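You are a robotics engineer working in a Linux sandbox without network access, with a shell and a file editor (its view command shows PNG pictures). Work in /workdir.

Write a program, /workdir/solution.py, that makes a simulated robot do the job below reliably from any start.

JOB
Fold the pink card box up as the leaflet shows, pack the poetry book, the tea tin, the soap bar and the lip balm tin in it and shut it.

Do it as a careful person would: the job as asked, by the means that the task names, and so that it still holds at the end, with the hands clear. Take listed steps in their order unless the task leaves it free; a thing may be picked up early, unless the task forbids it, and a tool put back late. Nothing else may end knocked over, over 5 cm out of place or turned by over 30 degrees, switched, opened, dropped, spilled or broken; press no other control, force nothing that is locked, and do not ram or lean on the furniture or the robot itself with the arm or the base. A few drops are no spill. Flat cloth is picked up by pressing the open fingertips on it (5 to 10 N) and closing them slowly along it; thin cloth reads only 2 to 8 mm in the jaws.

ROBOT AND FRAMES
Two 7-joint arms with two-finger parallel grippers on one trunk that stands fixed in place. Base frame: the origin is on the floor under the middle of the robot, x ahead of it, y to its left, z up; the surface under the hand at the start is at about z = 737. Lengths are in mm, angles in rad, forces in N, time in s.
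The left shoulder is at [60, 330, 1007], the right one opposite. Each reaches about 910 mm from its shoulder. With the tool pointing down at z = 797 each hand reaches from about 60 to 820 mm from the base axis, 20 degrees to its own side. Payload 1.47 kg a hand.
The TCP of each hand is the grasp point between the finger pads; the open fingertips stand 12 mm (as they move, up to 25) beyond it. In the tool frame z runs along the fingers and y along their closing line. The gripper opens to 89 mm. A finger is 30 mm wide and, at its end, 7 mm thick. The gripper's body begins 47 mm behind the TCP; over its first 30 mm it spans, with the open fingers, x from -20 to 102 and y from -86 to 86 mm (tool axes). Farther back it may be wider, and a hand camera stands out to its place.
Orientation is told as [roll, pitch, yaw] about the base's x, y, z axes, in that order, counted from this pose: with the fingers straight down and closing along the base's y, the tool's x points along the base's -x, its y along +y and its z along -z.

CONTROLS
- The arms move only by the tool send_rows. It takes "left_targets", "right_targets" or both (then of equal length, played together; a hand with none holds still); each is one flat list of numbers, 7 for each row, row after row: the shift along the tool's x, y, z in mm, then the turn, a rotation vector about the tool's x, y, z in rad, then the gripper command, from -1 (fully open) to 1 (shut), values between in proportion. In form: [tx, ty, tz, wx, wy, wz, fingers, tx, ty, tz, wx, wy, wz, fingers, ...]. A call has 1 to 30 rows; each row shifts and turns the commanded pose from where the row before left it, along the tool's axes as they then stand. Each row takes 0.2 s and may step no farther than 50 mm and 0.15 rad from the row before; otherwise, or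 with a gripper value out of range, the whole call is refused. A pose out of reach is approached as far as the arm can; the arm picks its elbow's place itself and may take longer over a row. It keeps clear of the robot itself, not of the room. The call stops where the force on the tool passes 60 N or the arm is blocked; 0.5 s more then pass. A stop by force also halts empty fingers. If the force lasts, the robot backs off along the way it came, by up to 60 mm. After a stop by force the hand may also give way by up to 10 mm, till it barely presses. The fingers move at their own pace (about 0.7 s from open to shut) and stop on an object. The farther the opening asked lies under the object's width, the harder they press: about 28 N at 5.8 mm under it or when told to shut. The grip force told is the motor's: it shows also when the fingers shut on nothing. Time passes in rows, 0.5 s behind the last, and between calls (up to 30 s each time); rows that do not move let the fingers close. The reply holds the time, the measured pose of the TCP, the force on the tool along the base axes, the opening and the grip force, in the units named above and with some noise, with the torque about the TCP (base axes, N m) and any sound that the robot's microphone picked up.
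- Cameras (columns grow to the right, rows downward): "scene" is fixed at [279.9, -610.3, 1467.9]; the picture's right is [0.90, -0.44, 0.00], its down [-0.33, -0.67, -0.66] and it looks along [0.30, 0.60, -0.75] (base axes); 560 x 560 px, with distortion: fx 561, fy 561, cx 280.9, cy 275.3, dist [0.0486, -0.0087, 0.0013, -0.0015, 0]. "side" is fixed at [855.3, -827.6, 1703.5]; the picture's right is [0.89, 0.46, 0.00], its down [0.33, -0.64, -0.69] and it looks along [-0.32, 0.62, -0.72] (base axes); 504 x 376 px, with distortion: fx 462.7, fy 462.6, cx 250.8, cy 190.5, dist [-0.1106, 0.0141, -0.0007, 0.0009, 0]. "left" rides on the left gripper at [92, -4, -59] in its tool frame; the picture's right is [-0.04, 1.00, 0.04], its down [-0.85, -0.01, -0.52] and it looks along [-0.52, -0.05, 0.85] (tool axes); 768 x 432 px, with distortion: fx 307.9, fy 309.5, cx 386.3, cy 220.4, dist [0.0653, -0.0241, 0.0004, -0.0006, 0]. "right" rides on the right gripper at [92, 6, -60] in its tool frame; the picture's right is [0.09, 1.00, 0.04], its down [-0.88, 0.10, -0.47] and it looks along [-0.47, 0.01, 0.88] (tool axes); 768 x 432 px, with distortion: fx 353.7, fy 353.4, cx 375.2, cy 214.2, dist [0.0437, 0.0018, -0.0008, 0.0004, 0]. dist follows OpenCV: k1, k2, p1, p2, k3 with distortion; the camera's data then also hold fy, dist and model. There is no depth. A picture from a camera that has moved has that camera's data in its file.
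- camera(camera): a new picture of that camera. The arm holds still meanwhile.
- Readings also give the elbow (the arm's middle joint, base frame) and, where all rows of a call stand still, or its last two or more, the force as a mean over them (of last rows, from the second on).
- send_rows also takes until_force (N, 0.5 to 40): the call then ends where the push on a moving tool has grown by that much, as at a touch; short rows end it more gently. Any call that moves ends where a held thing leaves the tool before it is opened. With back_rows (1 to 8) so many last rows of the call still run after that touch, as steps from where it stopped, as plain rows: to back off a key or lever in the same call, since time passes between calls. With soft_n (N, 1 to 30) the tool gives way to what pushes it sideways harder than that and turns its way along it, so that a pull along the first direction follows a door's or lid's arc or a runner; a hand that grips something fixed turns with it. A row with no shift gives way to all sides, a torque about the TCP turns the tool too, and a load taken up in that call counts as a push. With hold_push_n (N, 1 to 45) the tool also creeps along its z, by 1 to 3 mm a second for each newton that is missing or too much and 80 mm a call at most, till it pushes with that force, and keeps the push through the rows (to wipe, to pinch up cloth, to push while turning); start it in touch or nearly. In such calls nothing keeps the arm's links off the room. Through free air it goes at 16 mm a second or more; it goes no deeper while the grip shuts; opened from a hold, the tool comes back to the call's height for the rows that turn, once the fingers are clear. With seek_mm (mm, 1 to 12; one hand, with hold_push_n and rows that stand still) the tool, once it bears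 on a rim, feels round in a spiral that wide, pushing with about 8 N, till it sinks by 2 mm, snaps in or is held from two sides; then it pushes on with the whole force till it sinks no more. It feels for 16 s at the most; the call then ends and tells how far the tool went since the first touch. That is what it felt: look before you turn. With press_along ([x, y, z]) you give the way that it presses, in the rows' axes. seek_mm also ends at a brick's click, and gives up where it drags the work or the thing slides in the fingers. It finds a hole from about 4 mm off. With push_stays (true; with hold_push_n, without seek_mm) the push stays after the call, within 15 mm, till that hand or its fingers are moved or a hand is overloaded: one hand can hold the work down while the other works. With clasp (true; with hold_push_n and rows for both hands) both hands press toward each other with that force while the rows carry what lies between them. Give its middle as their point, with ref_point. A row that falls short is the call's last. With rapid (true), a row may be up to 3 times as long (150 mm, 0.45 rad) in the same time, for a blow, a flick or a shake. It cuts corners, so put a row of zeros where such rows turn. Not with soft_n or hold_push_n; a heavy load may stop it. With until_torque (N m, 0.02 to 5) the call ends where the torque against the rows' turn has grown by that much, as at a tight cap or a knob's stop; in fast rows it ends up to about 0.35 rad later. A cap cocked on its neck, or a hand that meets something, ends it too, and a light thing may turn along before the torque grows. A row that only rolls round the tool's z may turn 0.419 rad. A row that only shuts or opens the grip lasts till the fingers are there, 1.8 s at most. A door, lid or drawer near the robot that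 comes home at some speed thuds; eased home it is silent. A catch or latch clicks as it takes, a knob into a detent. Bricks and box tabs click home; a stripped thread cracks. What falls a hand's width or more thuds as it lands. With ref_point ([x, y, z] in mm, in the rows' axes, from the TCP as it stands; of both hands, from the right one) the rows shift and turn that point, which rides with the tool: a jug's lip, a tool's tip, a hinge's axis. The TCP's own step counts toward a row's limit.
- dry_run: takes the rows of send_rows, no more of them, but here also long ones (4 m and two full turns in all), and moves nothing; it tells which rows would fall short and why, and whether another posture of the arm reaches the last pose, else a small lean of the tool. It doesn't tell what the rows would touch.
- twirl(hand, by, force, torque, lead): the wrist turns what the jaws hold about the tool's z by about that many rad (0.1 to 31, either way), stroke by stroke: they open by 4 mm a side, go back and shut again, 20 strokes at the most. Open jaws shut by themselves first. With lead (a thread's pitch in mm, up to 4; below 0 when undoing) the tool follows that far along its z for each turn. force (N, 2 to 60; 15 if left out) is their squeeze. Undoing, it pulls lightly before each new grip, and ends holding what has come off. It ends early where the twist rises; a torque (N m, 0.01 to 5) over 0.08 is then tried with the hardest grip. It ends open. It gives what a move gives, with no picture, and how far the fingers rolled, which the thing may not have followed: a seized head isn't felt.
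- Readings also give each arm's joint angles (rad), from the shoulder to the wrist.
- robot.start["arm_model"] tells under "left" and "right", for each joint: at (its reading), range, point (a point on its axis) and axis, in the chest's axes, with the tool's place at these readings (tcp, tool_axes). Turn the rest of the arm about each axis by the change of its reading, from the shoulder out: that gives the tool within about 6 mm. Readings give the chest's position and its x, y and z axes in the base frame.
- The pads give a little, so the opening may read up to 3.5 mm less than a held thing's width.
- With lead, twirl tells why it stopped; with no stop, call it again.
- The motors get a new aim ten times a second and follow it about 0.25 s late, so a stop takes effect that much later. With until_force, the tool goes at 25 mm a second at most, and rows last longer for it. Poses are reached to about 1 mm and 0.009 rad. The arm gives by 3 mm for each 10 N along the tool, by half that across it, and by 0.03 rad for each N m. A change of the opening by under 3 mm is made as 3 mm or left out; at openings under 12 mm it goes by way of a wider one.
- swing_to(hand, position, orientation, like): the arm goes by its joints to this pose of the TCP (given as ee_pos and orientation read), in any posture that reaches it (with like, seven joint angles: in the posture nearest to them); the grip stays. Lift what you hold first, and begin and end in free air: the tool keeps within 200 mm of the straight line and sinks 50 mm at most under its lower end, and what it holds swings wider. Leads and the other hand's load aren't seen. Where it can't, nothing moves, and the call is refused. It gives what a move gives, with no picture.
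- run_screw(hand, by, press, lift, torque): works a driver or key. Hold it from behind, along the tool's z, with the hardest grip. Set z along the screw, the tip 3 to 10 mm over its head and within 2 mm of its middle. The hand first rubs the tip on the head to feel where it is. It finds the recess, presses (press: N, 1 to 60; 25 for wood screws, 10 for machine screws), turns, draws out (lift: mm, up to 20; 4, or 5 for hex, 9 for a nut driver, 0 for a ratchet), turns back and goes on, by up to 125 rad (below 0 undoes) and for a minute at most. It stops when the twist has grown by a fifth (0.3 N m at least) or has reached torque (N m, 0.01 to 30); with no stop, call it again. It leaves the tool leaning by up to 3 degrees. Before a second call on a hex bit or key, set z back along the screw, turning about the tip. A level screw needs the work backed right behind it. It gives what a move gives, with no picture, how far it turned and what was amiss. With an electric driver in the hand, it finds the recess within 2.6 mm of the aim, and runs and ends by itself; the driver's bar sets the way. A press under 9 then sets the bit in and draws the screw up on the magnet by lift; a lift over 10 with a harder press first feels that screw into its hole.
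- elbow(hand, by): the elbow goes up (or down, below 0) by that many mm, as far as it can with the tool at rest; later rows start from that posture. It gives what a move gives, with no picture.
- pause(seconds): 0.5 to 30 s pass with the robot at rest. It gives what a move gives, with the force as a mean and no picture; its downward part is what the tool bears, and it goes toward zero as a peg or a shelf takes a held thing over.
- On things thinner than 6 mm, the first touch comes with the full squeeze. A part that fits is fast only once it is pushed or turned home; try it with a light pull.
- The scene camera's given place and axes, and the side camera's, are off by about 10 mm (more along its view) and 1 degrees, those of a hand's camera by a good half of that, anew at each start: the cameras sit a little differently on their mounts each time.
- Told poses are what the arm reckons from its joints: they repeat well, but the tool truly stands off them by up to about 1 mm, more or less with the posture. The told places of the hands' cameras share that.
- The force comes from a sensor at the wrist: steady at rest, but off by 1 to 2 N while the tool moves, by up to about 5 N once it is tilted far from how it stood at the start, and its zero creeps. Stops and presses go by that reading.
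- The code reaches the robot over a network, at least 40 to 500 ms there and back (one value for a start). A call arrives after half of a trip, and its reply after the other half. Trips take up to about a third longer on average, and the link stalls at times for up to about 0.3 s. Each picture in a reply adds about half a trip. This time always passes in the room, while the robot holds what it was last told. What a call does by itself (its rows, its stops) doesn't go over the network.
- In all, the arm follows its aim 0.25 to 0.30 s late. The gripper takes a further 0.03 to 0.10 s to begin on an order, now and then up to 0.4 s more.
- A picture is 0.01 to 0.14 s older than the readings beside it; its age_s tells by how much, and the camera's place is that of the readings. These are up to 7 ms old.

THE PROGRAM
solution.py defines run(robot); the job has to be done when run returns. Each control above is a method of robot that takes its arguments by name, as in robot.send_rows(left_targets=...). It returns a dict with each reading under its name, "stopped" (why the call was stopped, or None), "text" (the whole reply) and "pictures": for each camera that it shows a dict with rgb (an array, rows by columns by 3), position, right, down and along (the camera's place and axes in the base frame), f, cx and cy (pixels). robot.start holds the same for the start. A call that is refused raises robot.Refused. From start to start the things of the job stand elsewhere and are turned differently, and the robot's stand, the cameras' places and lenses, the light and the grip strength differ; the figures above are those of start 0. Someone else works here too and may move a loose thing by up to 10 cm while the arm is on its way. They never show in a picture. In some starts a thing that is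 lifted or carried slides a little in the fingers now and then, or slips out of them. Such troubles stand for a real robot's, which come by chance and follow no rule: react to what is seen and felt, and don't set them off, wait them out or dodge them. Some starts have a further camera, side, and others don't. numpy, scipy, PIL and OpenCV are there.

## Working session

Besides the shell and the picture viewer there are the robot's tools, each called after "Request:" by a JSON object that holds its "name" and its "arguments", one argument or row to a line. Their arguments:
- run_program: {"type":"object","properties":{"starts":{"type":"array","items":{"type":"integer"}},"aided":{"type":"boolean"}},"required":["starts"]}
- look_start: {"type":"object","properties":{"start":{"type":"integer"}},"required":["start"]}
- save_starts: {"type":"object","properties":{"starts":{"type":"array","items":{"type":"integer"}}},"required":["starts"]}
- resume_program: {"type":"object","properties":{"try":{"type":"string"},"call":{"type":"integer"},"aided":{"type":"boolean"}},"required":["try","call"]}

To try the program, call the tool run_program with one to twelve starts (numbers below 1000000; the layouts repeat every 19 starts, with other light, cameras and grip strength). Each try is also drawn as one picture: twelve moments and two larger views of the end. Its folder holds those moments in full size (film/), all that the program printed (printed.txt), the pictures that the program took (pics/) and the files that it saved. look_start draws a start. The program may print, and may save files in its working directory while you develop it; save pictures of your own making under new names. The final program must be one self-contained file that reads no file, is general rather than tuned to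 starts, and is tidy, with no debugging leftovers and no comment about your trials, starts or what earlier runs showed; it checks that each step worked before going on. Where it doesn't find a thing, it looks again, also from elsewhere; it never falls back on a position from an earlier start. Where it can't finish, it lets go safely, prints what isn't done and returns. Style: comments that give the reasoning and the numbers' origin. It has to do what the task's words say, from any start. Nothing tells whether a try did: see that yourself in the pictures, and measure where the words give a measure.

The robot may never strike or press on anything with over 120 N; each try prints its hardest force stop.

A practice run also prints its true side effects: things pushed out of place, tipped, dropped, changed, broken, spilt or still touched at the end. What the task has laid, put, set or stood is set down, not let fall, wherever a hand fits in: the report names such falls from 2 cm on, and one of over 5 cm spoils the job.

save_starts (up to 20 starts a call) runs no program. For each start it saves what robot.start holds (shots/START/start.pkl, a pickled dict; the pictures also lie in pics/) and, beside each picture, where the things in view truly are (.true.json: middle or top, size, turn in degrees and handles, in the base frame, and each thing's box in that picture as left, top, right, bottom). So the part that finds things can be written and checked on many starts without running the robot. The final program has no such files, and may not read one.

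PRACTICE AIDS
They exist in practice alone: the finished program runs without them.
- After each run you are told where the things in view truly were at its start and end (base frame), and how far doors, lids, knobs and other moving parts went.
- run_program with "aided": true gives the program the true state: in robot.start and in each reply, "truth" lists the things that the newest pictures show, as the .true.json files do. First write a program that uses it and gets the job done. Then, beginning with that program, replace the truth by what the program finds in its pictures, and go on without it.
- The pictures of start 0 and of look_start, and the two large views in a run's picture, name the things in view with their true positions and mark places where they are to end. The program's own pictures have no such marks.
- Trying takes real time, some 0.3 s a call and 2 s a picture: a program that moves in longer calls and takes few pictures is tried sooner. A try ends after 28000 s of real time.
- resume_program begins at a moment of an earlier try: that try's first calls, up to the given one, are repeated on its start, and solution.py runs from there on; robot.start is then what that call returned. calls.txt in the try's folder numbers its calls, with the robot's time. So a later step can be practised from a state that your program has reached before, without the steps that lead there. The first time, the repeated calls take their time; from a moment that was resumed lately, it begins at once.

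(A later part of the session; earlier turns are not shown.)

View /workdir/runs/043_start1038/film.png

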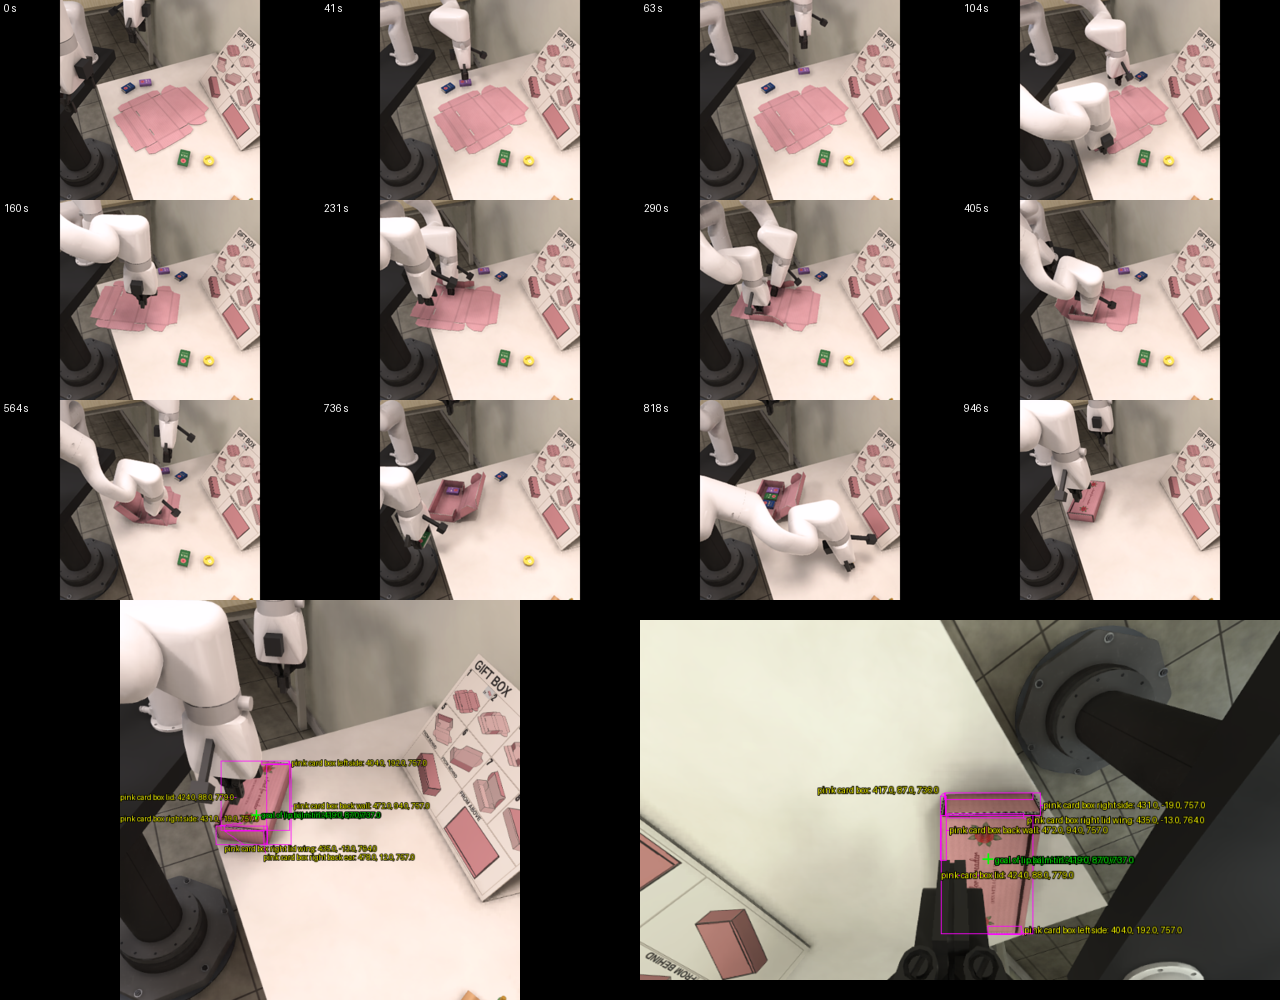

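```bash
cd /workdir && dev/build.sh dev/none.py && wc -l solution.py src/*.py && cat dev/build.sh && cat src/00_head.py src/10_motion.py
```

```text
  1670 solution.py
    10 src/00_head.py
   259 src/10_motion.py
    81 src/20_shape.py
   296 src/30_vision.py
   216 src/35_bench.py
   320 src/40_fold.py
   216 src/50_carry.py
   137 src/60_place.py
    64 src/70_run.py
  3269 total
#!/bin/bash
# usage: build.sh [experiment file]   (no argument: final, debug lines stripped)
cd /workdir
if [ -z "$1" ]; then cat src/*.py | grep -v '#D$' > solution.py
else cat src/*.py dev/dbg.py "$@" > solution.py; fi
python -c "import ast;ast.parse(open('/workdir/solution.py').read())"
"""Fold the pink card box, pack the four gifts in it and shut it."""
from collections import namedtuple

import cv2
import numpy as np
from scipy import ndimage
from scipy.linalg import block_diag
from scipy.optimize import approx_fprime, least_squares
from scipy.spatial.transform import Rotation

# ----------------------------------------------------------------------------
# Geometry and motion
# ----------------------------------------------------------------------------

HANDS = ('left', 'right')
OPEN = 88.7                          # widest opening of a gripper
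TOOL_DOWN = np.diag([-1., 1., -1.])  # the tool's axes at orientation [0, 0, 0]
SHOULDER = {'left': np.array([60, 330, 1007]), 'right': np.array([60, -330, 1007])}
# From the arm model: the wrist's centre lies 247 mm behind the TCP and 76 mm off the
# tool's axis, and 636 mm from the shoulder with the arm stretched.
WRIST_BACK, WRIST_ASIDE, STRETCHED = 247, 76, 636
EASY_POSTURE = np.array([.3, -.3, 0, 2.1, 0, 1.3, .3])  # either arm's joints, elbow up and tool down
# The arm is a spring. Besides the give that is told for the tool, each joint gives
# (rad for each N m, fitted to the gap between commanded and measured poses under load).
JOINT_GIVE = np.array([.6, 1, 1.4, 1.25, 2.2, 1.5, 0]) * 1e-3

Pose = namedtuple('Pose', 'pos rot width')


class Unfinished(Exception):
    """A step could not be made to work."""


def sind(deg):
    return np.sin(np.radians(deg))


def cosd(deg):
    return np.cos(np.radians(deg))


def wrap(deg, period=360):
    return (deg + period / 2) % period - period / 2


def unit(deg):
    return np.array([cosd(deg), sind(deg)])


def bearing(vec):
    return np.degrees(np.arctan2(vec[1], vec[0]))


def turn(vec_deg):
    return Rotation.from_rotvec(np.radians(vec_deg)).as_matrix()


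def tip_length(width):
    """Fingertips beyond the TCP: they swing on 55 mm links, 12 mm open to 25 mm shut."""
    return np.sqrt(55 ** 2 - (width / 2 - 8.9) ** 2) - 30.04


def raised(pose, by):
    return pose._replace(pos=pose.pos + [0, 0, by])


def spare_reach(hand, pose):
    x, y, z = (SHOULDER[hand] - pose.pos) @ pose.rot
    return STRETCHED - np.hypot(np.hypot(x, y) - WRIST_ASIDE, z + WRIST_BACK)


def within_reach(hand, pose):
    """The pose, drawn toward the shoulder if the arm would be nearly stretched."""
    lacking = max(8 - spare_reach(hand, pose), 0)
    homeward = unit(bearing(SHOULDER[hand] - pose.pos))
    return pose._replace(pos=pose.pos + [*lacking * homeward, 0])


class Frame:
    """Axes (u, v, h) on the table top: u at `yaw` degrees, h upward."""

    def __init__(self, origin, yaw):
        self.origin = np.array(origin, float)
        self.yaw = float(wrap(yaw))
        self.axes = turn([0, 0, yaw])

    def base(self, local):
        return self.origin + np.asarray(local, float) @ self.axes.T

    def local(self, point):
        return (np.asarray(point, float) - self.origin) @ self.axes

    def pose(self, tip, heading=90, lean=(0, 0), width=0, pad=None):
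        """The tool pose that puts the fingertips at `tip`.

        heading: where the hand's camera stands out to, in degrees from u.
        lean: degrees by which the hand's top leans toward u and toward v.
        pad: if given, `tip` means the inner edge of the finger on that side.
        """
        rot = turn([-lean[1], lean[0], 0]) @ turn([0, 0, heading - 180]) @ TOOL_DOWN
        side = 0 if pad is None else np.sign(rot[:2, 1] @ pad) * width / 2
        tcp = np.asarray(tip, float) - rot @ [0, side, tip_length(width)]
        return Pose(self.base(tcp), self.axes @ rot, width)


class Arms:
    """Moves the hands through absolute poses.

    Rows are relative to the commanded pose, which is never told, so it is kept
    here and set from the readings after a stop and whenever a hand is free.
    """

    def __init__(self, robot):
        self.robot = robot
        self.reply = robot.start
        self.model = robot.start.get('arm_model')
        self.model = self.model or dbg.model  #D
        if 'left_ee_pos' not in self.reply: self.reply = robot.pause(seconds=.5)  #D
        self.aim = {hand: self.measured(hand) for hand in HANDS}

    def measured(self, hand):
        rot = Rotation.from_euler('xyz', self.reply[hand + '_orientation']).as_matrix()
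        return Pose(np.array(self.reply[hand + '_ee_pos'], float), rot @ TOOL_DOWN,
                    self.reply[hand + '_width'])

    def tip(self, hand):
        pos, rot, width = self.measured(hand)
        return pos + rot[:, 2] * tip_length(width)

    def force(self, hand):
        return np.array(self.reply[hand + '_ft_force'], float)

    def resync(self, hand):
        self.aim[hand] = self.measured(hand)._replace(width=self.aim[hand].width)

    def miss(self, hand, pose):
        """How far the hand is from `pose`, in mm; a turn counts at a 100 mm radius."""
        now = self.measured(hand)
        angle = Rotation.from_matrix(now.rot.T @ pose.rot).magnitude()
        return max(np.linalg.norm(now.pos - pose.pos), 100 * angle)

    def _jacobian(self, hand):
        """Shift (m) and turn of the TCP for a turn of each joint, as the arm stands."""
        model = self.model[hand]
        tcp = self.measured(hand).pos - self.reply['chest position']
        angles = np.subtract(self.reply[hand + '_joint angles'], model['at'])
        rot, shift, columns = np.eye(3), np.zeros(3), []
        for axis, point, angle in zip(model['axis'], model['point'], angles):
            axis, point = rot @ axis, rot @ point + shift
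            columns.append([*np.cross(axis, tcp - point) / 1000, *axis])
            spin = turn(axis * np.degrees(angle))
            rot, shift = spin @ rot, spin @ (shift - point) + point
        return np.transpose(columns)

    def braced(self, hand, pose, force):
        """The pose to command so that the hand stands at `pose` with `force` on its tips."""
        along = pose.rot[:, 2]
        torque = np.cross(along * tip_length(pose.width), force) / 1000
        jacobian = self._jacobian(hand)
        give = jacobian @ (JOINT_GIVE * (jacobian.T @ [*force, *torque]))
        shift = 1000 * give[:3] + .18 * force + .08 * along * (along @ force)
        twist = give[3:] + .03 * torque
        return Pose(pose.pos - shift, turn(-np.degrees(twist)) @ pose.rot, pose.width)

    def wait(self, seconds):
        self.reply = self.robot.pause(seconds=seconds)

    def _sample(self, paths, step, spin):
        """Cut the paths into rows, so that the hands reach their waypoints together."""
        paths = {hand: [path] if isinstance(path, Pose) else list(path)
                 for hand, path in paths.items()}
        chains = {hand: [self.aim[hand]] for hand in paths}
        for k in range(max(map(len, paths.values()))):
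            legs, count = {}, 1
            for hand, path in paths.items():
                a, b = chains[hand][-1], path[min(k, len(path) - 1)]
                swing = Rotation.from_matrix(a.rot.T @ b.rot).as_rotvec(degrees=True)
                legs[hand] = a, b, swing
                count = max(count, np.linalg.norm(b.pos - a.pos) / step,
                            np.linalg.norm(swing) / spin)
            shares = np.linspace(0, 1, int(np.ceil(count)) + 1)[1:]
            for hand, (a, b, swing) in legs.items():
                chains[hand] += [Pose(a.pos + f * (b.pos - a.pos), a.rot @ turn(f * swing), b.width)
                                 for f in shares]
        return {hand: chain[1:] for hand, chain in chains.items()}

    def _rows(self, hand, poses):
        rows, a = [], self.aim[hand]
        for b in poses:
            rows += [*(a.rot.T @ (b.pos - a.pos)),
                     *Rotation.from_matrix(a.rot.T @ b.rot).as_rotvec(),
                     1 - 2 * np.clip(b.width / OPEN, 0, 1)]
            a = b
        return [float(x) for x in rows]

    def move(self, paths, step=40, spin=7.5, settle=0, **options):
        """Go through {hand: poses} at `step` mm and `spin` degrees a row; False if stopped."""
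        chains = {hand: chain + chain[-1:] * settle
                  for hand, chain in self._sample(paths, step, spin).items()}
        for first in range(0, len(next(iter(chains.values()))), 30):
            part = {hand: chain[first:first + 30] for hand, chain in chains.items()}
            targets = {hand + '_targets': self._rows(hand, poses) for hand, poses in part.items()}
            self.reply = self.robot.send_rows(**targets, **options)
            for hand, poses in part.items():
                self.aim[hand] = poses[-1]
            if self.reply['stopped']:
                for hand in HANDS:
                    self.resync(hand)
                return False
            if 'out of reach' in self.reply['text']:
                for hand in part:
                    self.resync(hand)
                return False
        return True

    def _swing(self, hand, goal):
        """Waypoints to `goal` that roll the way round that joint 7 has room for."""
        pos, rot, _ = self.aim[hand]
        sign = 1 if hand == 'left' else -1
        axis = np.cross(rot[:, 2], goal.rot[:, 2])
        sine = max(np.linalg.norm(axis), 1e-9)
        tilt = axis / sine * np.degrees(np.arctan2(sine, rot[:, 2] @ goal.rot[:, 2]))
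        roll = Rotation.from_matrix((turn(tilt) @ rot).T @ goal.rot).as_rotvec(degrees=True)[2]

        def azimuth(p, r):
            return bearing(p - WRIST_BACK * r[:, 2] - SHOULDER[hand])

        joint = (np.degrees(self.reply[hand + '_joint angles'][6])
                 - sign * (azimuth(goal.pos, goal.rot) - azimuth(pos, rot)))
        roll = min((roll, roll + 360, roll - 360), key=lambda a: abs(joint - sign * a))
        return [Pose(pos + f * (goal.pos - pos), turn(f * tilt) @ rot @ turn([0, 0, f * roll]),
                     goal.width) for f in (.25, .5, .75, 1)]

    def _raise_elbow(self, hand):
        """Left to itself, the elbow sags aside till it meets the trunk or joint 7 runs out."""
        pos, rot, _ = self.measured(hand)
        aside = unit(bearing(pos - WRIST_BACK * rot[:, 2] - SHOULDER[hand]) + 90)
        if abs((self.reply[hand + '_elbow'] - SHOULDER[hand])[:2] @ aside) > 130:
            dbg.elbow(self, hand, aside)  #D
            self.reply = self.robot.elbow(hand=hand, by=250)
            dbg.elbow(self, hand, aside)  #D

    def twisted(self, hand):
        """Whether shoulder or wrist have flipped over, which costs the arm much of its reach."""
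        return np.abs(self.reply[hand + '_joint angles'] - EASY_POSTURE)[:6].max() > 1.75

    def untwist(self, hand):
        pos, rot, _ = self.measured(hand)
        orientation = Rotation.from_matrix(rot @ TOOL_DOWN).as_euler('xyz')
        self.reply = self.robot.swing_to(hand=hand, position=pos.tolist(),
                                         orientation=orientation.tolist(), like=EASY_POSTURE.tolist())
        self.resync(hand)

    def fly(self, goals, step=40):
        """Go through free air to {hand: pose}; False if a hand does not get there."""
        for allowed in 1.5, 2, 3:
            self.move({hand: self._swing(hand, goal) if self.miss(hand, goal) > 100 else goal
                       for hand, goal in goals.items()}, step, settle=1)
            for hand in goals:
                self._raise_elbow(hand)
            goals = {hand: goal for hand, goal in goals.items() if self.miss(hand, goal) > allowed}
            if not goals:
                return True
            dbg.log('  fly miss', {h: round(float(self.miss(h, g)), 1) for h, g in goals.items()})  #D
            self.wait(.5)
            for hand in goals:
                self.resync(hand)
        return False
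```

```bash
cd /workdir && cat src/20_shape.py src/30_vision.py
```

```text
# ----------------------------------------------------------------------------
# The box's shape
# ----------------------------------------------------------------------------

# The box's frame: u to its right, v toward the lid, h up, from the floor's middle on
# the table. The sizes are measured on the flat blank; creases lie in the middle of
# the card's thickness.
CARD = 3
SIDE_U, WALL_V, EAR_V, WALL = 106.5, 54.2, 51, 43
WING_U, WING_V, WING = 102, 158.5, 35
LID, FLAP_V, FLAP = 98.4, 195.4, 35
MIDDLE_V = 42  # the middle of the whole blank
SIGN = {'left': -1, 'right': 1}  # the side of the box, along u, that a hand works on
OTHER = {'left': 'right', 'right': 'left'}
OUTWARD = {'left': 180, 'right': 0}


def cut_panels():
    """name: (the panel that it hangs on, outline anticlockwise from its crease's one end)."""
    def mirrored(half):
        return [(-u, v) for u, v in half[::-1]]

    panels = {}
    for name, parent, half in (
            ('floor', None, [(SIDE_U, -WALL_V), (SIDE_U, WALL_V)]),
            ('front wall', 'floor', [(-108, -WALL_V), (-108, -97)]),
            ('wall top', 'front wall', [(-104.5, -97), (-104.5, -104)]),
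            ('inner wall', 'wall top', [(-104.5, -104), (-101.5, -146), (-76, -146),
                                        (-72, -149), (-46, -149), (-42, -146)]),
            ('back wall', 'floor', [(108, WALL_V), (108, 97)]),
            ('lid', 'back wall', [(WING_U, 97), (WING_U, FLAP_V)]),
            ('flap', 'lid', [(97, FLAP_V), (86, FLAP_V + FLAP)])):
        panels[name] = parent, half + mirrored(half)
    for name, parent, outline in (
            ('side', 'floor', [(SIDE_U, -EAR_V), (149.7, -EAR_V), (149.7, EAR_V), (SIDE_U, EAR_V)]),
            ('front ear', '{} side', [(109, -EAR_V), (109, -107), (137.5, -107), (148, -85),
                                      (148, -EAR_V)]),
            ('back ear', '{} side', [(148, EAR_V), (148, 79), (137.5, 101), (109, 101),
                                     (109, EAR_V)]),
            ('wing', 'lid', [(WING_U, 101), (110, 102.5), (120, 114), (137, 141), (137, 175),
                             (WING_U, 188)])):
        panels['right ' + name] = parent.format('right'), outline
        panels['left ' + name] = parent.format('left'), mirrored(outline)
    return {name: (parent, np.array([(u, v, CARD / 2) for u, v in outline]))
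            for name, (parent, outline) in panels.items()}


PANELS = cut_panels()


def centred(middle, yaw):
    """The frame of a blank that lies with its middle at `middle`."""
    return Frame(Frame(middle, yaw).base([0, -MIDDLE_V, 0]), yaw)


def fold_up(bends):
    """Each panel's corners and normal, with the creases bent by {name: degrees}.

    Under 'tray', the back crease is bent with the lid, not the floor, on the table.
    """
    tray, crease = bends.get('tray', 0), np.array([0, WALL_V, CARD / 2])
    bends = {**bends, 'back wall': bends.get('back wall', 0) + tray}
    tipped = turn([-tray, 0, 0])
    placed = {None: (tipped, crease - tipped @ crease)}
    for name, (parent, corners) in PANELS.items():
        rot, shift = placed[parent]
        if name in bends:
            axis = corners[0] - corners[-1]
            spin = turn(axis / np.linalg.norm(axis) * bends[name])
            rot, shift = rot @ spin, shift + rot @ (corners[0] - spin @ corners[0])
        placed[name] = rot, shift
        yield corners @ rot.T + shift, rot[:, 2]


def faces(box, bends, eye):
    """The corners, in the base frame, of each panel's face that looks toward `eye`."""
    eye = box.local(eye)
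    return [box.base(corners + CARD / 2 * normal * np.sign((eye - corners[0]) @ normal))
            for corners, normal in fold_up(bends)]


# ----------------------------------------------------------------------------
# Seeing
# ----------------------------------------------------------------------------

def disc(radius):
    size = 2 * int(round(radius)) + 1
    return cv2.getStructuringElement(cv2.MORPH_ELLIPSE, (size, size))


def grown(mask, radius):
    """The mask grown by `radius` pixels, or shrunk if that is below 0."""
    change = cv2.dilate if radius > 0 else cv2.erode
    return change(mask.astype(np.uint8), disc(abs(radius))) > 0


def filled(shape, polygons):
    mask = np.zeros(shape, np.uint8)
    for polygon in polygons:
        cv2.fillPoly(mask, [np.round(polygon).astype(np.int32)], 1)
    return mask > 0


def sample(image, pixels, outside=0):
    return ndimage.map_coordinates(image, [pixels[..., 1], pixels[..., 0]], float, 1, cval=outside)


def tint(rgb):
    """Red and blue against green. Shade does not change it, and a colour cast only shifts it."""
    logs = np.log(rgb.astype(np.float32) + 8)
    return logs[..., [0, 2]] - logs[..., [1]]


def coloured(tints, hues, least):
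    hue = np.degrees(np.arctan2(tints[..., 1], tints[..., 0]))
    return ((hue - hues[0]) % 360 < hues[1] - hues[0]) & (np.linalg.norm(tints, axis=-1) > least)


class Camera:
    """What is learnt of a hand's camera: its colour cast and the error of its told place."""

    def __init__(self, pictures):
        pixels = np.concatenate([picture['rgb'][::4, ::4].reshape(-1, 3) for picture in pictures])
        pixels = pixels[pixels.max(axis=1) < 250]
        brightest = pixels[pixels[:, 1] >= np.percentile(pixels[:, 1], 85)]  # the white table
        self.cast = np.median(tint(brightest), axis=0)
        self.error = np.zeros(6)  # shift (mm) and turn (degrees) in the camera's axes


class View:
    """A picture, sorted into pink card, bare table and whatever may hide either."""

    def __init__(self, picture, camera):
        self.picture, self.camera = picture, camera
        self.lens = np.array([[picture['f'], 0, picture['cx']],
                              [0, picture.get('fy', picture['f']), picture['cy']], [0, 0, 1]])
        self.distortion = np.array(picture.get('dist', np.zeros(5)), float)
        rgb = cv2.GaussianBlur(picture['rgb'].astype(np.float32), (0, 0), .7)
        self.shape = rgb.shape[:2]
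        self.tint = tint(rgb) - camera.cast
        self.light = rgb[..., 1] / np.percentile(rgb[..., 1], 90)
        # Unlike the tint, the excess of red falls off evenly across a blurred border,
        # whether the white table or the card's dark cut edge lies beyond it.
        red = self.light * np.expm1(self.tint[..., 0])
        self.card = (coloured(self.tint, (-25, 42), .12) & (self.light > .15)
                     & (red > cv2.dilate(red, disc(3)) / 2))
        self.bare = (np.linalg.norm(self.tint, axis=-1) < .12) & (self.light > .4)
        self.hidden = grown(grown(~(self.card | self.bare), -3), 6)
        inside, outside = (cv2.distanceTransform(mask.astype(np.uint8), cv2.DIST_L2, 5)
                           for mask in (self.card, ~self.card))
        self.off_card = np.where(self.card, .5 - inside, outside - .5)

    def place(self):
        """The camera's position and its axes, as columns."""
        axes = np.transpose([self.picture[name] for name in ('right', 'down', 'along')])
        error = self.camera.error
        return self.picture['position'] + axes @ error[:3], axes @ turn(error[3:])

    def project(self, points):
        eye, axes = self.place()
        local = (points - eye) @ axes
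        x, y = np.moveaxis(local[..., :2] / np.maximum(local[..., 2:], 5), -1, 0)
        k1, k2, p1, p2, k3 = self.distortion
        r2 = np.minimum(x * x + y * y, 2.5)  # the lens model ends at the picture's corners
        scale = 1 + r2 * (k1 + r2 * (k2 + r2 * k3)) + 2 * (p1 * y + p2 * x)
        return np.stack([x * scale + p2 * r2, y * scale + p1 * r2, 0 * x + 1], -1) @ self.lens[:2].T

    def ground(self, pixels, z):
        """Where the rays through these pixels meet the height z."""
        eye, axes = self.place()
        flat = cv2.undistortPoints(np.float64(pixels).reshape(-1, 1, 2), self.lens, self.distortion)
        rays = np.insert(flat[:, 0], 2, 1, axis=1) @ axes.T
        return (eye + rays * (z - eye[2]) / np.minimum(rays[:, 2:], -1e-3))[:, :2]

    def outlines(self, box, bends):
        corners = faces(box, bends, self.picture['position'])
        return np.split(self.project(np.vstack(corners)), np.cumsum([len(c) for c in corners[:-1]]))

    def rim(self, box, bends):
        """The pixels of points along all edges of the panels, and the mm that a pixel is there."""
        eye = self.picture['position']
        points = RIM @ np.vstack(faces(box, bends, eye))
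        return self.project(points), np.linalg.norm(points - eye, axis=1) / self.lens[0, 0]


def rim_weights():
    """The matrix that makes points along the panels' edges out of their corners."""
    blocks = []
    for _, corners in PANELS.values():
        own = np.eye(len(corners))
        counts = np.linalg.norm(corners - np.roll(corners, 1, axis=0), axis=1) // 4
        blocks.append([f * own[i] + (1 - f) * own[i - 1]
                       for i, count in enumerate(counts) for f in (np.arange(count) + .5) / count])
    return block_diag(*blocks)


RIM = rim_weights()


def shifted(box, change):
    return Frame(box.origin + [change[0], change[1], 0], box.yaw + change[2])


def agreement(views, box, bends):
    """Pixels of card less pixels of table, within the outline that the box would have."""
    masks = [filled(view.shape, view.outlines(box, bends)) for view in views]
    return sum(np.count_nonzero(mask & view.card) - np.count_nonzero(mask & view.bare)
               for view, mask in zip(views, masks))


def search_box(views, box, bends):
    """Slide and turn the box in ever smaller steps till it covers the pink best."""
    for step in 32, 16, 8, 4:
        changes, last = np.diag([step, step, step / 2.5]), None
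        while box is not last:
            trials = [box] + [shifted(box, change) for change in (*changes, *-changes)]
            last, box = box, max(trials, key=lambda trial: agreement(views, trial, bends))
    return box


def follow_box(views, box, before, after):
    """Roughly find a box that may have slid, and whose creases were to go from `before` to `after`.

    Where the views can't tell, a crease is taken to have gone there.
    """
    creases = [name for name in after if after[name] != before.get(name, 0)]

    def score(place, bends):
        return agreement(views, place, bends) - 6 * sum(abs(bends[n] - after[n]) for n in creases)

    found = []
    for done in (1, .5, 0) if creases else (1,):
        place = box
        bends = {name: done * after[name] + (1 - done) * before.get(name, 0) for name in after}
        for _ in range(2):
            place = search_box(views, place, bends)
            for name in creases:
                trials = [{**bends, name: a} for a in np.arange(after[name] % 5 - 30, 105, 5)]
                bends = max(trials, key=lambda trial: score(place, trial))
        found.append((place, bends))
    return max(found, key=lambda state: score(*state))


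def fit_box(views, box, bends, cameras=()):
    """Lay the box's outline on the pink's border, to a fraction of a pixel.

    Fits the box's place, its bends and the errors of `cameras`. Returns the place,
    the bends and the share of the outline in sight that lies on the border.
    """
    # How far each unknown may well be from what it is taken for, in mm or degrees.
    doubt = np.array([30, 30, 10] + [2] * len(bends) + [2, 2, 2, .2, .2, .2] * len(cameras))

    def state(x):
        for camera, error in zip(cameras, x[3 + len(bends):].reshape(-1, 6)):
            camera.error = error
        return shifted(box, x), {name: bends[name] + by for name, by in zip(bends, x[3:])}

    def gaps(x):
        rims = [view.rim(*state(x)) for view in views]
        return np.concatenate([sample(view.off_card, pixels[used]) * scale[used]
                               for view, (pixels, scale), used in zip(views, rims, in_sight)])

    def misfit(x):
        return np.append(np.tanh(gaps(x) / slack), x / doubt)  # far outliers do not pull

    x = np.zeros(len(doubt))
    for slack in 12, 5, 2.5, 1.5:
        in_sight = []
        for view in views:
            blind = grown(filled(view.shape, view.outlines(*state(x))), 3)
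            blind = np.pad((grown(blind, -5) | view.hidden)[8:-8, 8:-8], 8, constant_values=True)
            in_sight.append(sample(blind, view.rim(*state(x))[0], 1) < .5)
        x = least_squares(misfit, x, lambda x: approx_fprime(x, misfit, .05), x_scale=doubt, max_nfev=8).x
    found = np.abs(gaps(x)) < 3
    return *state(x), found.sum() / max(len(found), 100)


# hues and least: the range and the strength of a gift's tint. skirt: how far down
# from its top that colour reaches. size: its middling length and width.
Kind = namedtuple('Kind', 'hues least skirt size')
GIFTS = {'soap bar': Kind((43, 88), .25, 18, (59, 36)),
         'tea tin': Kind((195, 255), .25, 7, (62, 38)),
         'poetry book': Kind((90, 150), .22, 3, (60, 40)),
         'lip balm tin': Kind((262, 296), .4, 7, (38, 38))}
GIFT_HEIGHT = 18
Gift = namedtuple('Gift', 'middle yaw size')  # yaw: the way that its length runs


def rectangle(middle, yaw, size):
    corners = np.array([(1, 1), (-1, 1), (-1, -1), (1, -1)]) * size / 2
    return middle + corners @ [unit(yaw), unit(yaw + 90)]


def sightings(view, name, z):
    """All patches of a gift's colour and size, taken to stand on the height z."""
    kind = GIFTS[name]
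    strength = np.linalg.norm(view.tint, axis=-1) * coloured(view.tint, kind.hues, kind.least)
    mask = grown(grown(strength > .45 * cv2.dilate(strength, disc(3)), -1), 1)
    patches, _ = cv2.findContours(grown(grown(mask, 2), -2).astype(np.uint8),
                                  cv2.RETR_EXTERNAL, cv2.CHAIN_APPROX_SIMPLE)
    for patch in patches:
        hull = cv2.convexHull(patch)[:, 0]
        if cv2.contourArea(hull) < 100 or hull.min() < 2 or (hull[:, ::-1] + 3 > view.shape).any():
            continue
        # The patch's far edges are those of the top, its near ones those of the skirt's foot.
        top, foot = (np.float32(view.ground(hull, z + GIFT_HEIGHT - down)) for down in (0, kind.skirt))
        area, both = cv2.intersectConvexConvex(top, foot)
        if area > 0:
            middle, size, yaw = cv2.minAreaRect(both)
            gift = Gift(np.array(middle), yaw + 90 * (size[1] > size[0]), np.sort(size)[::-1] + 2)
            if np.abs(gift.size / kind.size - 1).max() < .25:
                yield gift


def find_gift(views, name, z, near=None):
    """The sighting that agrees best with the others, or None. `near`: where it was last."""
    found = [gift for view in views for gift in sightings(view, name, z)
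             if near is None or np.linalg.norm(gift.middle - near.middle) < 130]
    return min(found, default=None, key=lambda gift: np.abs(gift.size - GIFTS[name].size).mean() / 4
               + sum(min(np.linalg.norm(gift.middle - other.middle), 20) for other in found))


CELL = 3  # of the maps of the table, which cover all that the hands reach
GRID = np.stack(np.meshgrid(np.arange(0, 1050, CELL), np.arange(-750, 750, CELL)), -1)


def cell(points):
    return (np.asarray(points)[..., :2] - GRID[0, 0]) / CELL


def patch_of(*polygons):
    return filled(GRID.shape[:2], map(cell, polygons))


def from_above(views, masks, z):
    """The share of the views that have a cell in their mask; one alone gives a half at most."""
    total, count = 0, 1
    for view, mask in zip(views, masks):
        pixels = view.project(np.insert(GRID.astype(float), 2, z, axis=-1))
        total = total + sample(mask, pixels)
        count = count + sample(mask | (view.light > .3), pixels)  # black fingers have no vote
    return total / count


def footprint(box, bends):
    return patch_of(*(box.base(corners) for corners, _ in fold_up(bends)))


def find_box(views, z, bends):
    """Start from the widest stretch of pink and try all ways round."""
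    pink = cv2.GaussianBlur(from_above(views, [view.card for view in views], z), (0, 0), 80 / CELL)
    middle = GRID.reshape(-1, 2)[np.argmax(pink)]
    return max((search_box(views, centred([*middle, z], yaw), bends) for yaw in range(0, 360, 30)),
               key=lambda box: agreement(views, box, bends))


def map_table(views, box):
    """Masks of the table top, and of the part of it that is seen to be empty.

    Floor, wall and leaflet may be as pale as the table, but an edge parts them
    from the smooth stretch that the blank lies on.
    """
    smooth = []
    for view in views:
        shade = cv2.GaussianBlur(np.log(view.light + .05), (0, 0), 1.2)
        parts, _ = ndimage.label(grown(view.bare & (np.hypot(*np.gradient(shade)) < .012), -2))
        blank = filled(view.shape, view.outlines(box, {}))
        border = np.bincount(parts[grown(blank, 14) & (parts > 0) & (view.light > .6)], minlength=1)
        smooth.append(grown(np.isin(parts, np.flatnonzero(border > .12 * border.sum())), 4))
    blank = footprint(box, {})
    empty = grown(grown(from_above(views, smooth, box.origin[2]) > .55, -2), 2)
    parts, _ = ndimage.label(empty | grown(blank, 15 / CELL))
    empty = parts == np.median(parts[blank])
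    corners = cv2.convexHull(GRID[empty & ~grown(blank, 15 / CELL)].astype(np.float32))[:, 0]
    return patch_of(corners), empty
```

```bash
cd /workdir && cat src/35_bench.py && cat src/70_run.py
```

```text
# ----------------------------------------------------------------------------
# The work place
# ----------------------------------------------------------------------------

TABLE_GUESS = 740  # the table's height to within 15 mm, till it is felt
ROOM = Frame([0, 0, 0], -90)  # lies as the box is to lie: u to the right, v ahead
# Lookouts as (ahead, aside, the left camera's heading), mirrored for the right hand.
# The first three see the table from three sides, which shows up the cameras' errors.
LOOKOUTS = (270, 160, 270), (560, 160, 90), (480, 230, 180), (520, 420, 130), (330, 420, 60)
LOOKOUT_Z = 1050  # the fingertips pass 50 mm over the leaflet
PAD_OPENING = 32  # a finger is stiffest against a push on its pad when nearly shut


def under_camera(pose):
    heading = bearing(pose.rot[:, 0])
    return patch_of(rectangle(pose.pos[:2] + 90 * unit(heading), heading, (60, 60)))


class Bench:
    """What is known of the table, the box and the gifts, and the moves that all steps share."""

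    def __init__(self, robot):
        self.robot, self.arms = robot, Arms(robot)
        self.cameras = {}
        self.table = self.top = self.clutter = None
        self.box, self.bends = None, {}
        self.gifts = {}        # those that are not packed yet
        self.taken = -SIDE_U   # how far along u the packed ones fill the box
        self.pins = {}         # hand: (pose, force) while it holds the box down

    def picture(self, hand):
        return self.robot.camera(camera=hand)['pictures'][hand]

    def look(self, *hands):
        return [View(self.picture(hand), self.cameras[hand]) for hand in hands]

    def to_lookout(self, ahead, aside, heading):
        self.fly({'left': ROOM.pose([-aside, ahead, LOOKOUT_Z], heading),
                  'right': ROOM.pose([aside, ahead, LOOKOUT_Z], 180 - heading)})

    def survey(self):
        """Find the flat blank, calibrate the cameras on its outline, and map what is round it."""
        pictures = {hand: [] for hand in HANDS}
        for count, lookout in enumerate(2 * LOOKOUTS, 1):
            self.to_lookout(*lookout)
            pictures = {hand: pictures[hand][-2:] + [self.picture(hand)] for hand in HANDS}
            if count >= 3:
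                self.cameras = {hand: Camera(pictures[hand]) for hand in HANDS}
                views = [View(p, self.cameras[hand]) for hand in HANDS for p in pictures[hand]]
                box = find_box(views, TABLE_GUESS, {})
                box, _, share = fit_box(views, box, {}, self.cameras.values())
                dbg.log('survey', round(share, 2))  #D
                if share > .88:
                    break
        else:
            raise Unfinished('the flat box is nowhere to be seen')
        z = self.feel_height(box.origin) - CARD
        self.table = Frame([0, 0, z], 0)
        self.box, _, _ = fit_box(views, Frame([*box.origin[:2], z], box.yaw), {}, self.cameras.values())
        self.top, empty = map_table(views, self.box)
        for name in GIFTS:
            self.gifts[name] = find_gift(views, name, z) or self.seek(name)
        # Before the table's near edge there is free air, from the robot's stand on.
        air = (np.cumsum(self.top, axis=1) == 0) & (GRID[..., 0] > 175)
        self.clutter = grown(grown(~(empty | air | grown(self.gift_map(), 25 / CELL)), -2), 2)
        dbg.seen(self, views, 1)  #D

    def calibrate(self):
        """Calibrate the cameras again, from as near and as many sides as they are to work from."""
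        views = []
        for aside, h, outward in (170, 210, 90), (150, 110, 0), (170, 170, -35):
            self.fly({hand: self.box.pose([k * aside, 10, h], 90 - k * outward, width=PAD_OPENING)
                      for hand, k in SIGN.items()})
            self.arms.wait(.5)
            views += self.look(*HANDS)
        errors = {camera: camera.error for camera in self.cameras.values()}
        box, _, share = fit_box(views, self.box, {}, errors)
        dbg.log('calibrate', [(c.error - e).round(2).tolist() for c, e in errors.items()])  #D
        if share > .8:
            self.box = box
            dbg.seen(self, views, share)  #D
        else:
            dbg.seen(self, views, share, box)  #D
            for camera, error in errors.items():
                camera.error = error

    def feel_height(self, point):
        hand = 'left' if point[1] > 0 else 'right'
        near, deep = (ROOM.pose(ROOM.local(point + [0, 0, h]), OUTWARD[hand]) for h in (40, -30))
        self.fly({hand: near})
        if self.arms.move({hand: deep}, step=2, until_force=4):
            raise Unfinished('the table is not felt')
        height = self.arms.tip(hand)[2]
        self.fly({hand: raised(near, 100)})
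        return height

    def seek(self, name):
        """Look for a gift all over the table."""
        self.withdraw(160)
        for lookout in LOOKOUTS[2:] + LOOKOUTS[:2]:
            self.to_lookout(*lookout)
            gift = find_gift(self.look(*HANDS), name, self.table.origin[2])
            if gift:
                return gift
        raise Unfinished(f'the {name} is nowhere to be seen')

    def gift_map(self, but=None):
        return patch_of(*(rectangle(*gift) for name, gift in self.gifts.items() if name != but))

    def gifts_in(self, zone):
        return [name for name, gift in self.gifts.items() if zone[patch_of(rectangle(*gift))].any()]

    def strain(self, hand, pose):
        """A cost for coming near the end of the arm's reach, of joint 7's range, or to clutter."""
        spare, heading = spare_reach(hand, pose), bearing(pose.rot[:, 0])
        homeward = abs(wrap(heading - bearing(SHOULDER[hand] - pose.pos)))  # joint 7 ends at 0
        return (10000 * (spare < 10) - spare + 1000 * (homeward < 50) - homeward / 4
                + 400 * self.clutter[under_camera(pose)].mean())

    def locate(self, folded=()):
        """Find the box and the gifts anew. `folded`: the angles that creases should have got."""
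        after = self.bends | dict(folded)
        z, box = self.table.origin[2], self.box
        for lookout in None, *LOOKOUTS[2::-1]:
            if lookout:
                self.withdraw(160)
                self.to_lookout(*lookout)
            views = self.look(*(hand for hand in HANDS if hand not in self.pins))
            if lookout:
                box = find_box(views, z, after)
            box, bends, share = fit_box(views, *follow_box(views, box, self.bends, after))
            if share > .7:
                self.box, self.bends = box, bends
                self.gifts = {name: find_gift(views, name, z, gift) or gift
                              for name, gift in self.gifts.items()}
                dbg.seen(self, views, share)  #D
                return
            dbg.seen(self, views, share, box, bends)  #D
        raise Unfinished('the box does not look as it should')

    def fly(self, goals, step=40):
        if not self.arms.fly({hand: within_reach(hand, pose) for hand, pose in goals.items()}, step):
            raise Unfinished('a hand does not reach its place')

    def work(self, hand, poses, loads=0, **options):
        """Move a hand through poses, braced for the loads (u, v, h) that it is to bear.

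        A pinning hand is braced for the same loads the other way, as the table is
        too slippery to take them.
        """
        arms = self.arms
        poses = [poses] if isinstance(poses, Pose) else poses
        loads = np.broadcast_to(loads, (len(poses), 3)) @ self.box.axes.T
        paths = {pinner: [arms.braced(pinner, pose, np.array([*-load[:2], press])) for load in loads]
                 for pinner, (pose, press) in self.pins.items()}
        paths[hand] = [arms.braced(hand, pose, load) for pose, load in zip(poses, loads)]
        for _ in range(4):
            if arms.move(paths, **options):
                return
            # Card springing off a finger is taken for a dropped thing: go on from there.
            if 'held thing' not in str(arms.reply['stopped']):
                break
            done = np.argmin([arms.miss(hand, pose) for pose in paths[hand]])
            paths = {name: path[done:] for name, path in paths.items()}
        dbg.show(self, 'STOP', *HANDS)  #D
        raise Unfinished(f"the {hand} hand was stopped: {arms.reply['stopped'] or 'out of reach'}")

    def press(self, hand, uv, heading, lean, force, top=CARD):
        """Come down slowly with the shut fingers on the box, at the height `top`, and stay."""
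        rot = self.box.pose([0, 0, 0], heading, lean).rot
        low = top + 15 * abs(rot[2, 0]) + 7 * abs(rot[2, 1])  # a corner of the tips leads
        near, touch = (self.box.pose([*uv, low + h], heading, lean) for h in (6, 0))
        if not self.arms.move({hand: near}, step=5, until_force=force / 2):
            raise Unfinished('something is in the way of the hand that presses')
        self.work(hand, [touch, touch], [[0, 0, 0], [0, 0, force]], step=3, settle=1)
        self.pins[hand] = touch, force
        dbg.show(self, 'press', hand)  #D
        if self.arms.force(hand)[2] < force / 2:
            raise Unfinished('the card is not where the hand presses')

    def pin(self, hand, uv, heading, lean, lookout):
        """Hold the blank down with one hand, and see from the other where it then lies."""
        for _ in range(3):
            if hand in self.pins and np.linalg.norm(self.box.local(self.arms.tip(hand))[:2] - uv) < 6:
                return
            self.withdraw()
            self.fly({hand: self.box.pose([*uv, 130], heading, lean), OTHER[hand]: lookout()})
            self.fly({hand: self.box.pose([*uv, WALL + 20], heading, lean)})
            self.press(hand, uv, heading, lean, 30)
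            self.locate()
        raise Unfinished('the box does not stay where it is')

    def step_aside(self, hand):
        """Both hands up and over the open lid, and this one out to its side."""
        self.withdraw(160)
        self.fly({hand: ROOM.pose([SIGN[hand] * 400, 330, LOOKOUT_Z - 50], OUTWARD[hand])})

    def straighten_arms(self):
        for hand in HANDS:
            if self.arms.twisted(hand):
                dbg.log('TWISTED', hand, self.arms.reply[hand + '_joint angles'])  #D
                self.step_aside(OTHER[hand])
                self.fly({hand: ROOM.pose([SIGN[hand] * 300, 380, LOOKOUT_Z])})
                self.arms.untwist(hand)
                dbg.log('TWISTED now', hand, self.arms.reply[hand + '_joint angles'])  #D

    def withdraw(self, height=130, hands=HANDS):
        """Take the load off pinning hands, then lift the hands straight up."""
        for hand in hands:
            if hand in self.pins:
                self.work(hand, self.pins.pop(hand)[0], step=6)
        rises = {hand: height - self.table.local(self.arms.tip(hand))[2] for hand in hands}
        if max(rises.values()) > 5:
            self.fly({hand: raised(self.arms.aim[hand], max(rise, 0)) for hand, rise in rises.items()})


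# ----------------------------------------------------------------------------
# The job
# ----------------------------------------------------------------------------

def crease(bench, fold, hand, bends, slack=17):
    """Do a step of the leaflet till the cameras show its creases within `slack` of these angles."""
    for _ in range(3):
        clear_away(bench, patch_of(bench.box.base(FOLDING_ROOM)))
        bench.straighten_arms()
        try:
            fold(bench, hand)
            trouble = None
        except Unfinished as error:
            trouble = error
            dbg.log('TROUBLE', error)  #D
            let_go(bench)
            stand_back(bench)
        bench.locate(bends)
        wrong = [name for name, angle in bends.items() if abs(bench.bends[name] - angle) > slack]
        if not wrong:
            return
        dbg.log('WRONG', wrong)  #D
    raise trouble or Unfinished(f'the {wrong[0]} does not stay folded')


def let_go(bench):
    """Open a hand that grips card, and lift both clear."""
    for hand in HANDS:
        if hand not in bench.pins and bench.arms.aim[hand].width == 0 < bench.arms.measured(hand).width - 1:
            bench.arms.move({hand: bench.arms.aim[hand]._replace(width=30)}, settle=3)
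    bench.withdraw(160)


def steps(bench, lead):
    """The leaflet's steps, with the angles at which the creases come to rest."""
    other = OTHER[lead]
    for hand in lead, other:
        yield f'fold the {hand} side up', crease, fold_side, hand, {hand + ' side': 88, hand + ' front ear': -22, hand + ' back ear': -22}
    for hand in other, lead:
        yield f'fold the {hand} ears in', crease, fold_ears, hand, {hand + ' front ear': 87, hand + ' back ear': 87}
    yield 'fold the front wall up', crease, fold_front_wall, lead, {'front wall': 46, 'wall top': 16, 'inner wall': 6}
    yield 'roll the inner wall in', crease, roll_inner_wall, lead, {'front wall': 89, 'wall top': 91, 'inner wall': 88}
    yield 'fold the back wall up', crease, fold_back_wall, lead, {'tray': 46}
    for hand in other, lead:
        yield f'fold the {hand} wing', crease, fold_wing, hand, {hand + ' wing': 90}
    yield 'fold the flap', crease, fold_flap, lead, {'flap': 59}
    yield 'set the box on its floor', crease, tip_tray_down, lead, {'tray': 0, 'back wall': 44}
    for name in GIFTS:
        yield f'pack the {name}', pack, name
    yield 'shut the lid', crease, shut_lid, lead, {'back wall': 88, 'lid': 92, 'flap': 88}, 11


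def run(robot):
    robot = dbg.wrap(robot)  #D
    bench = Bench(robot)
    try:
        bench.survey()
        for what, step, *arguments in steps(bench, lay_out(bench)):
            dbg.mark(bench, what)  #D
            step(bench, *arguments)
    except Unfinished as error:
        print('Not done:', error)
    dbg.state()  #D
```

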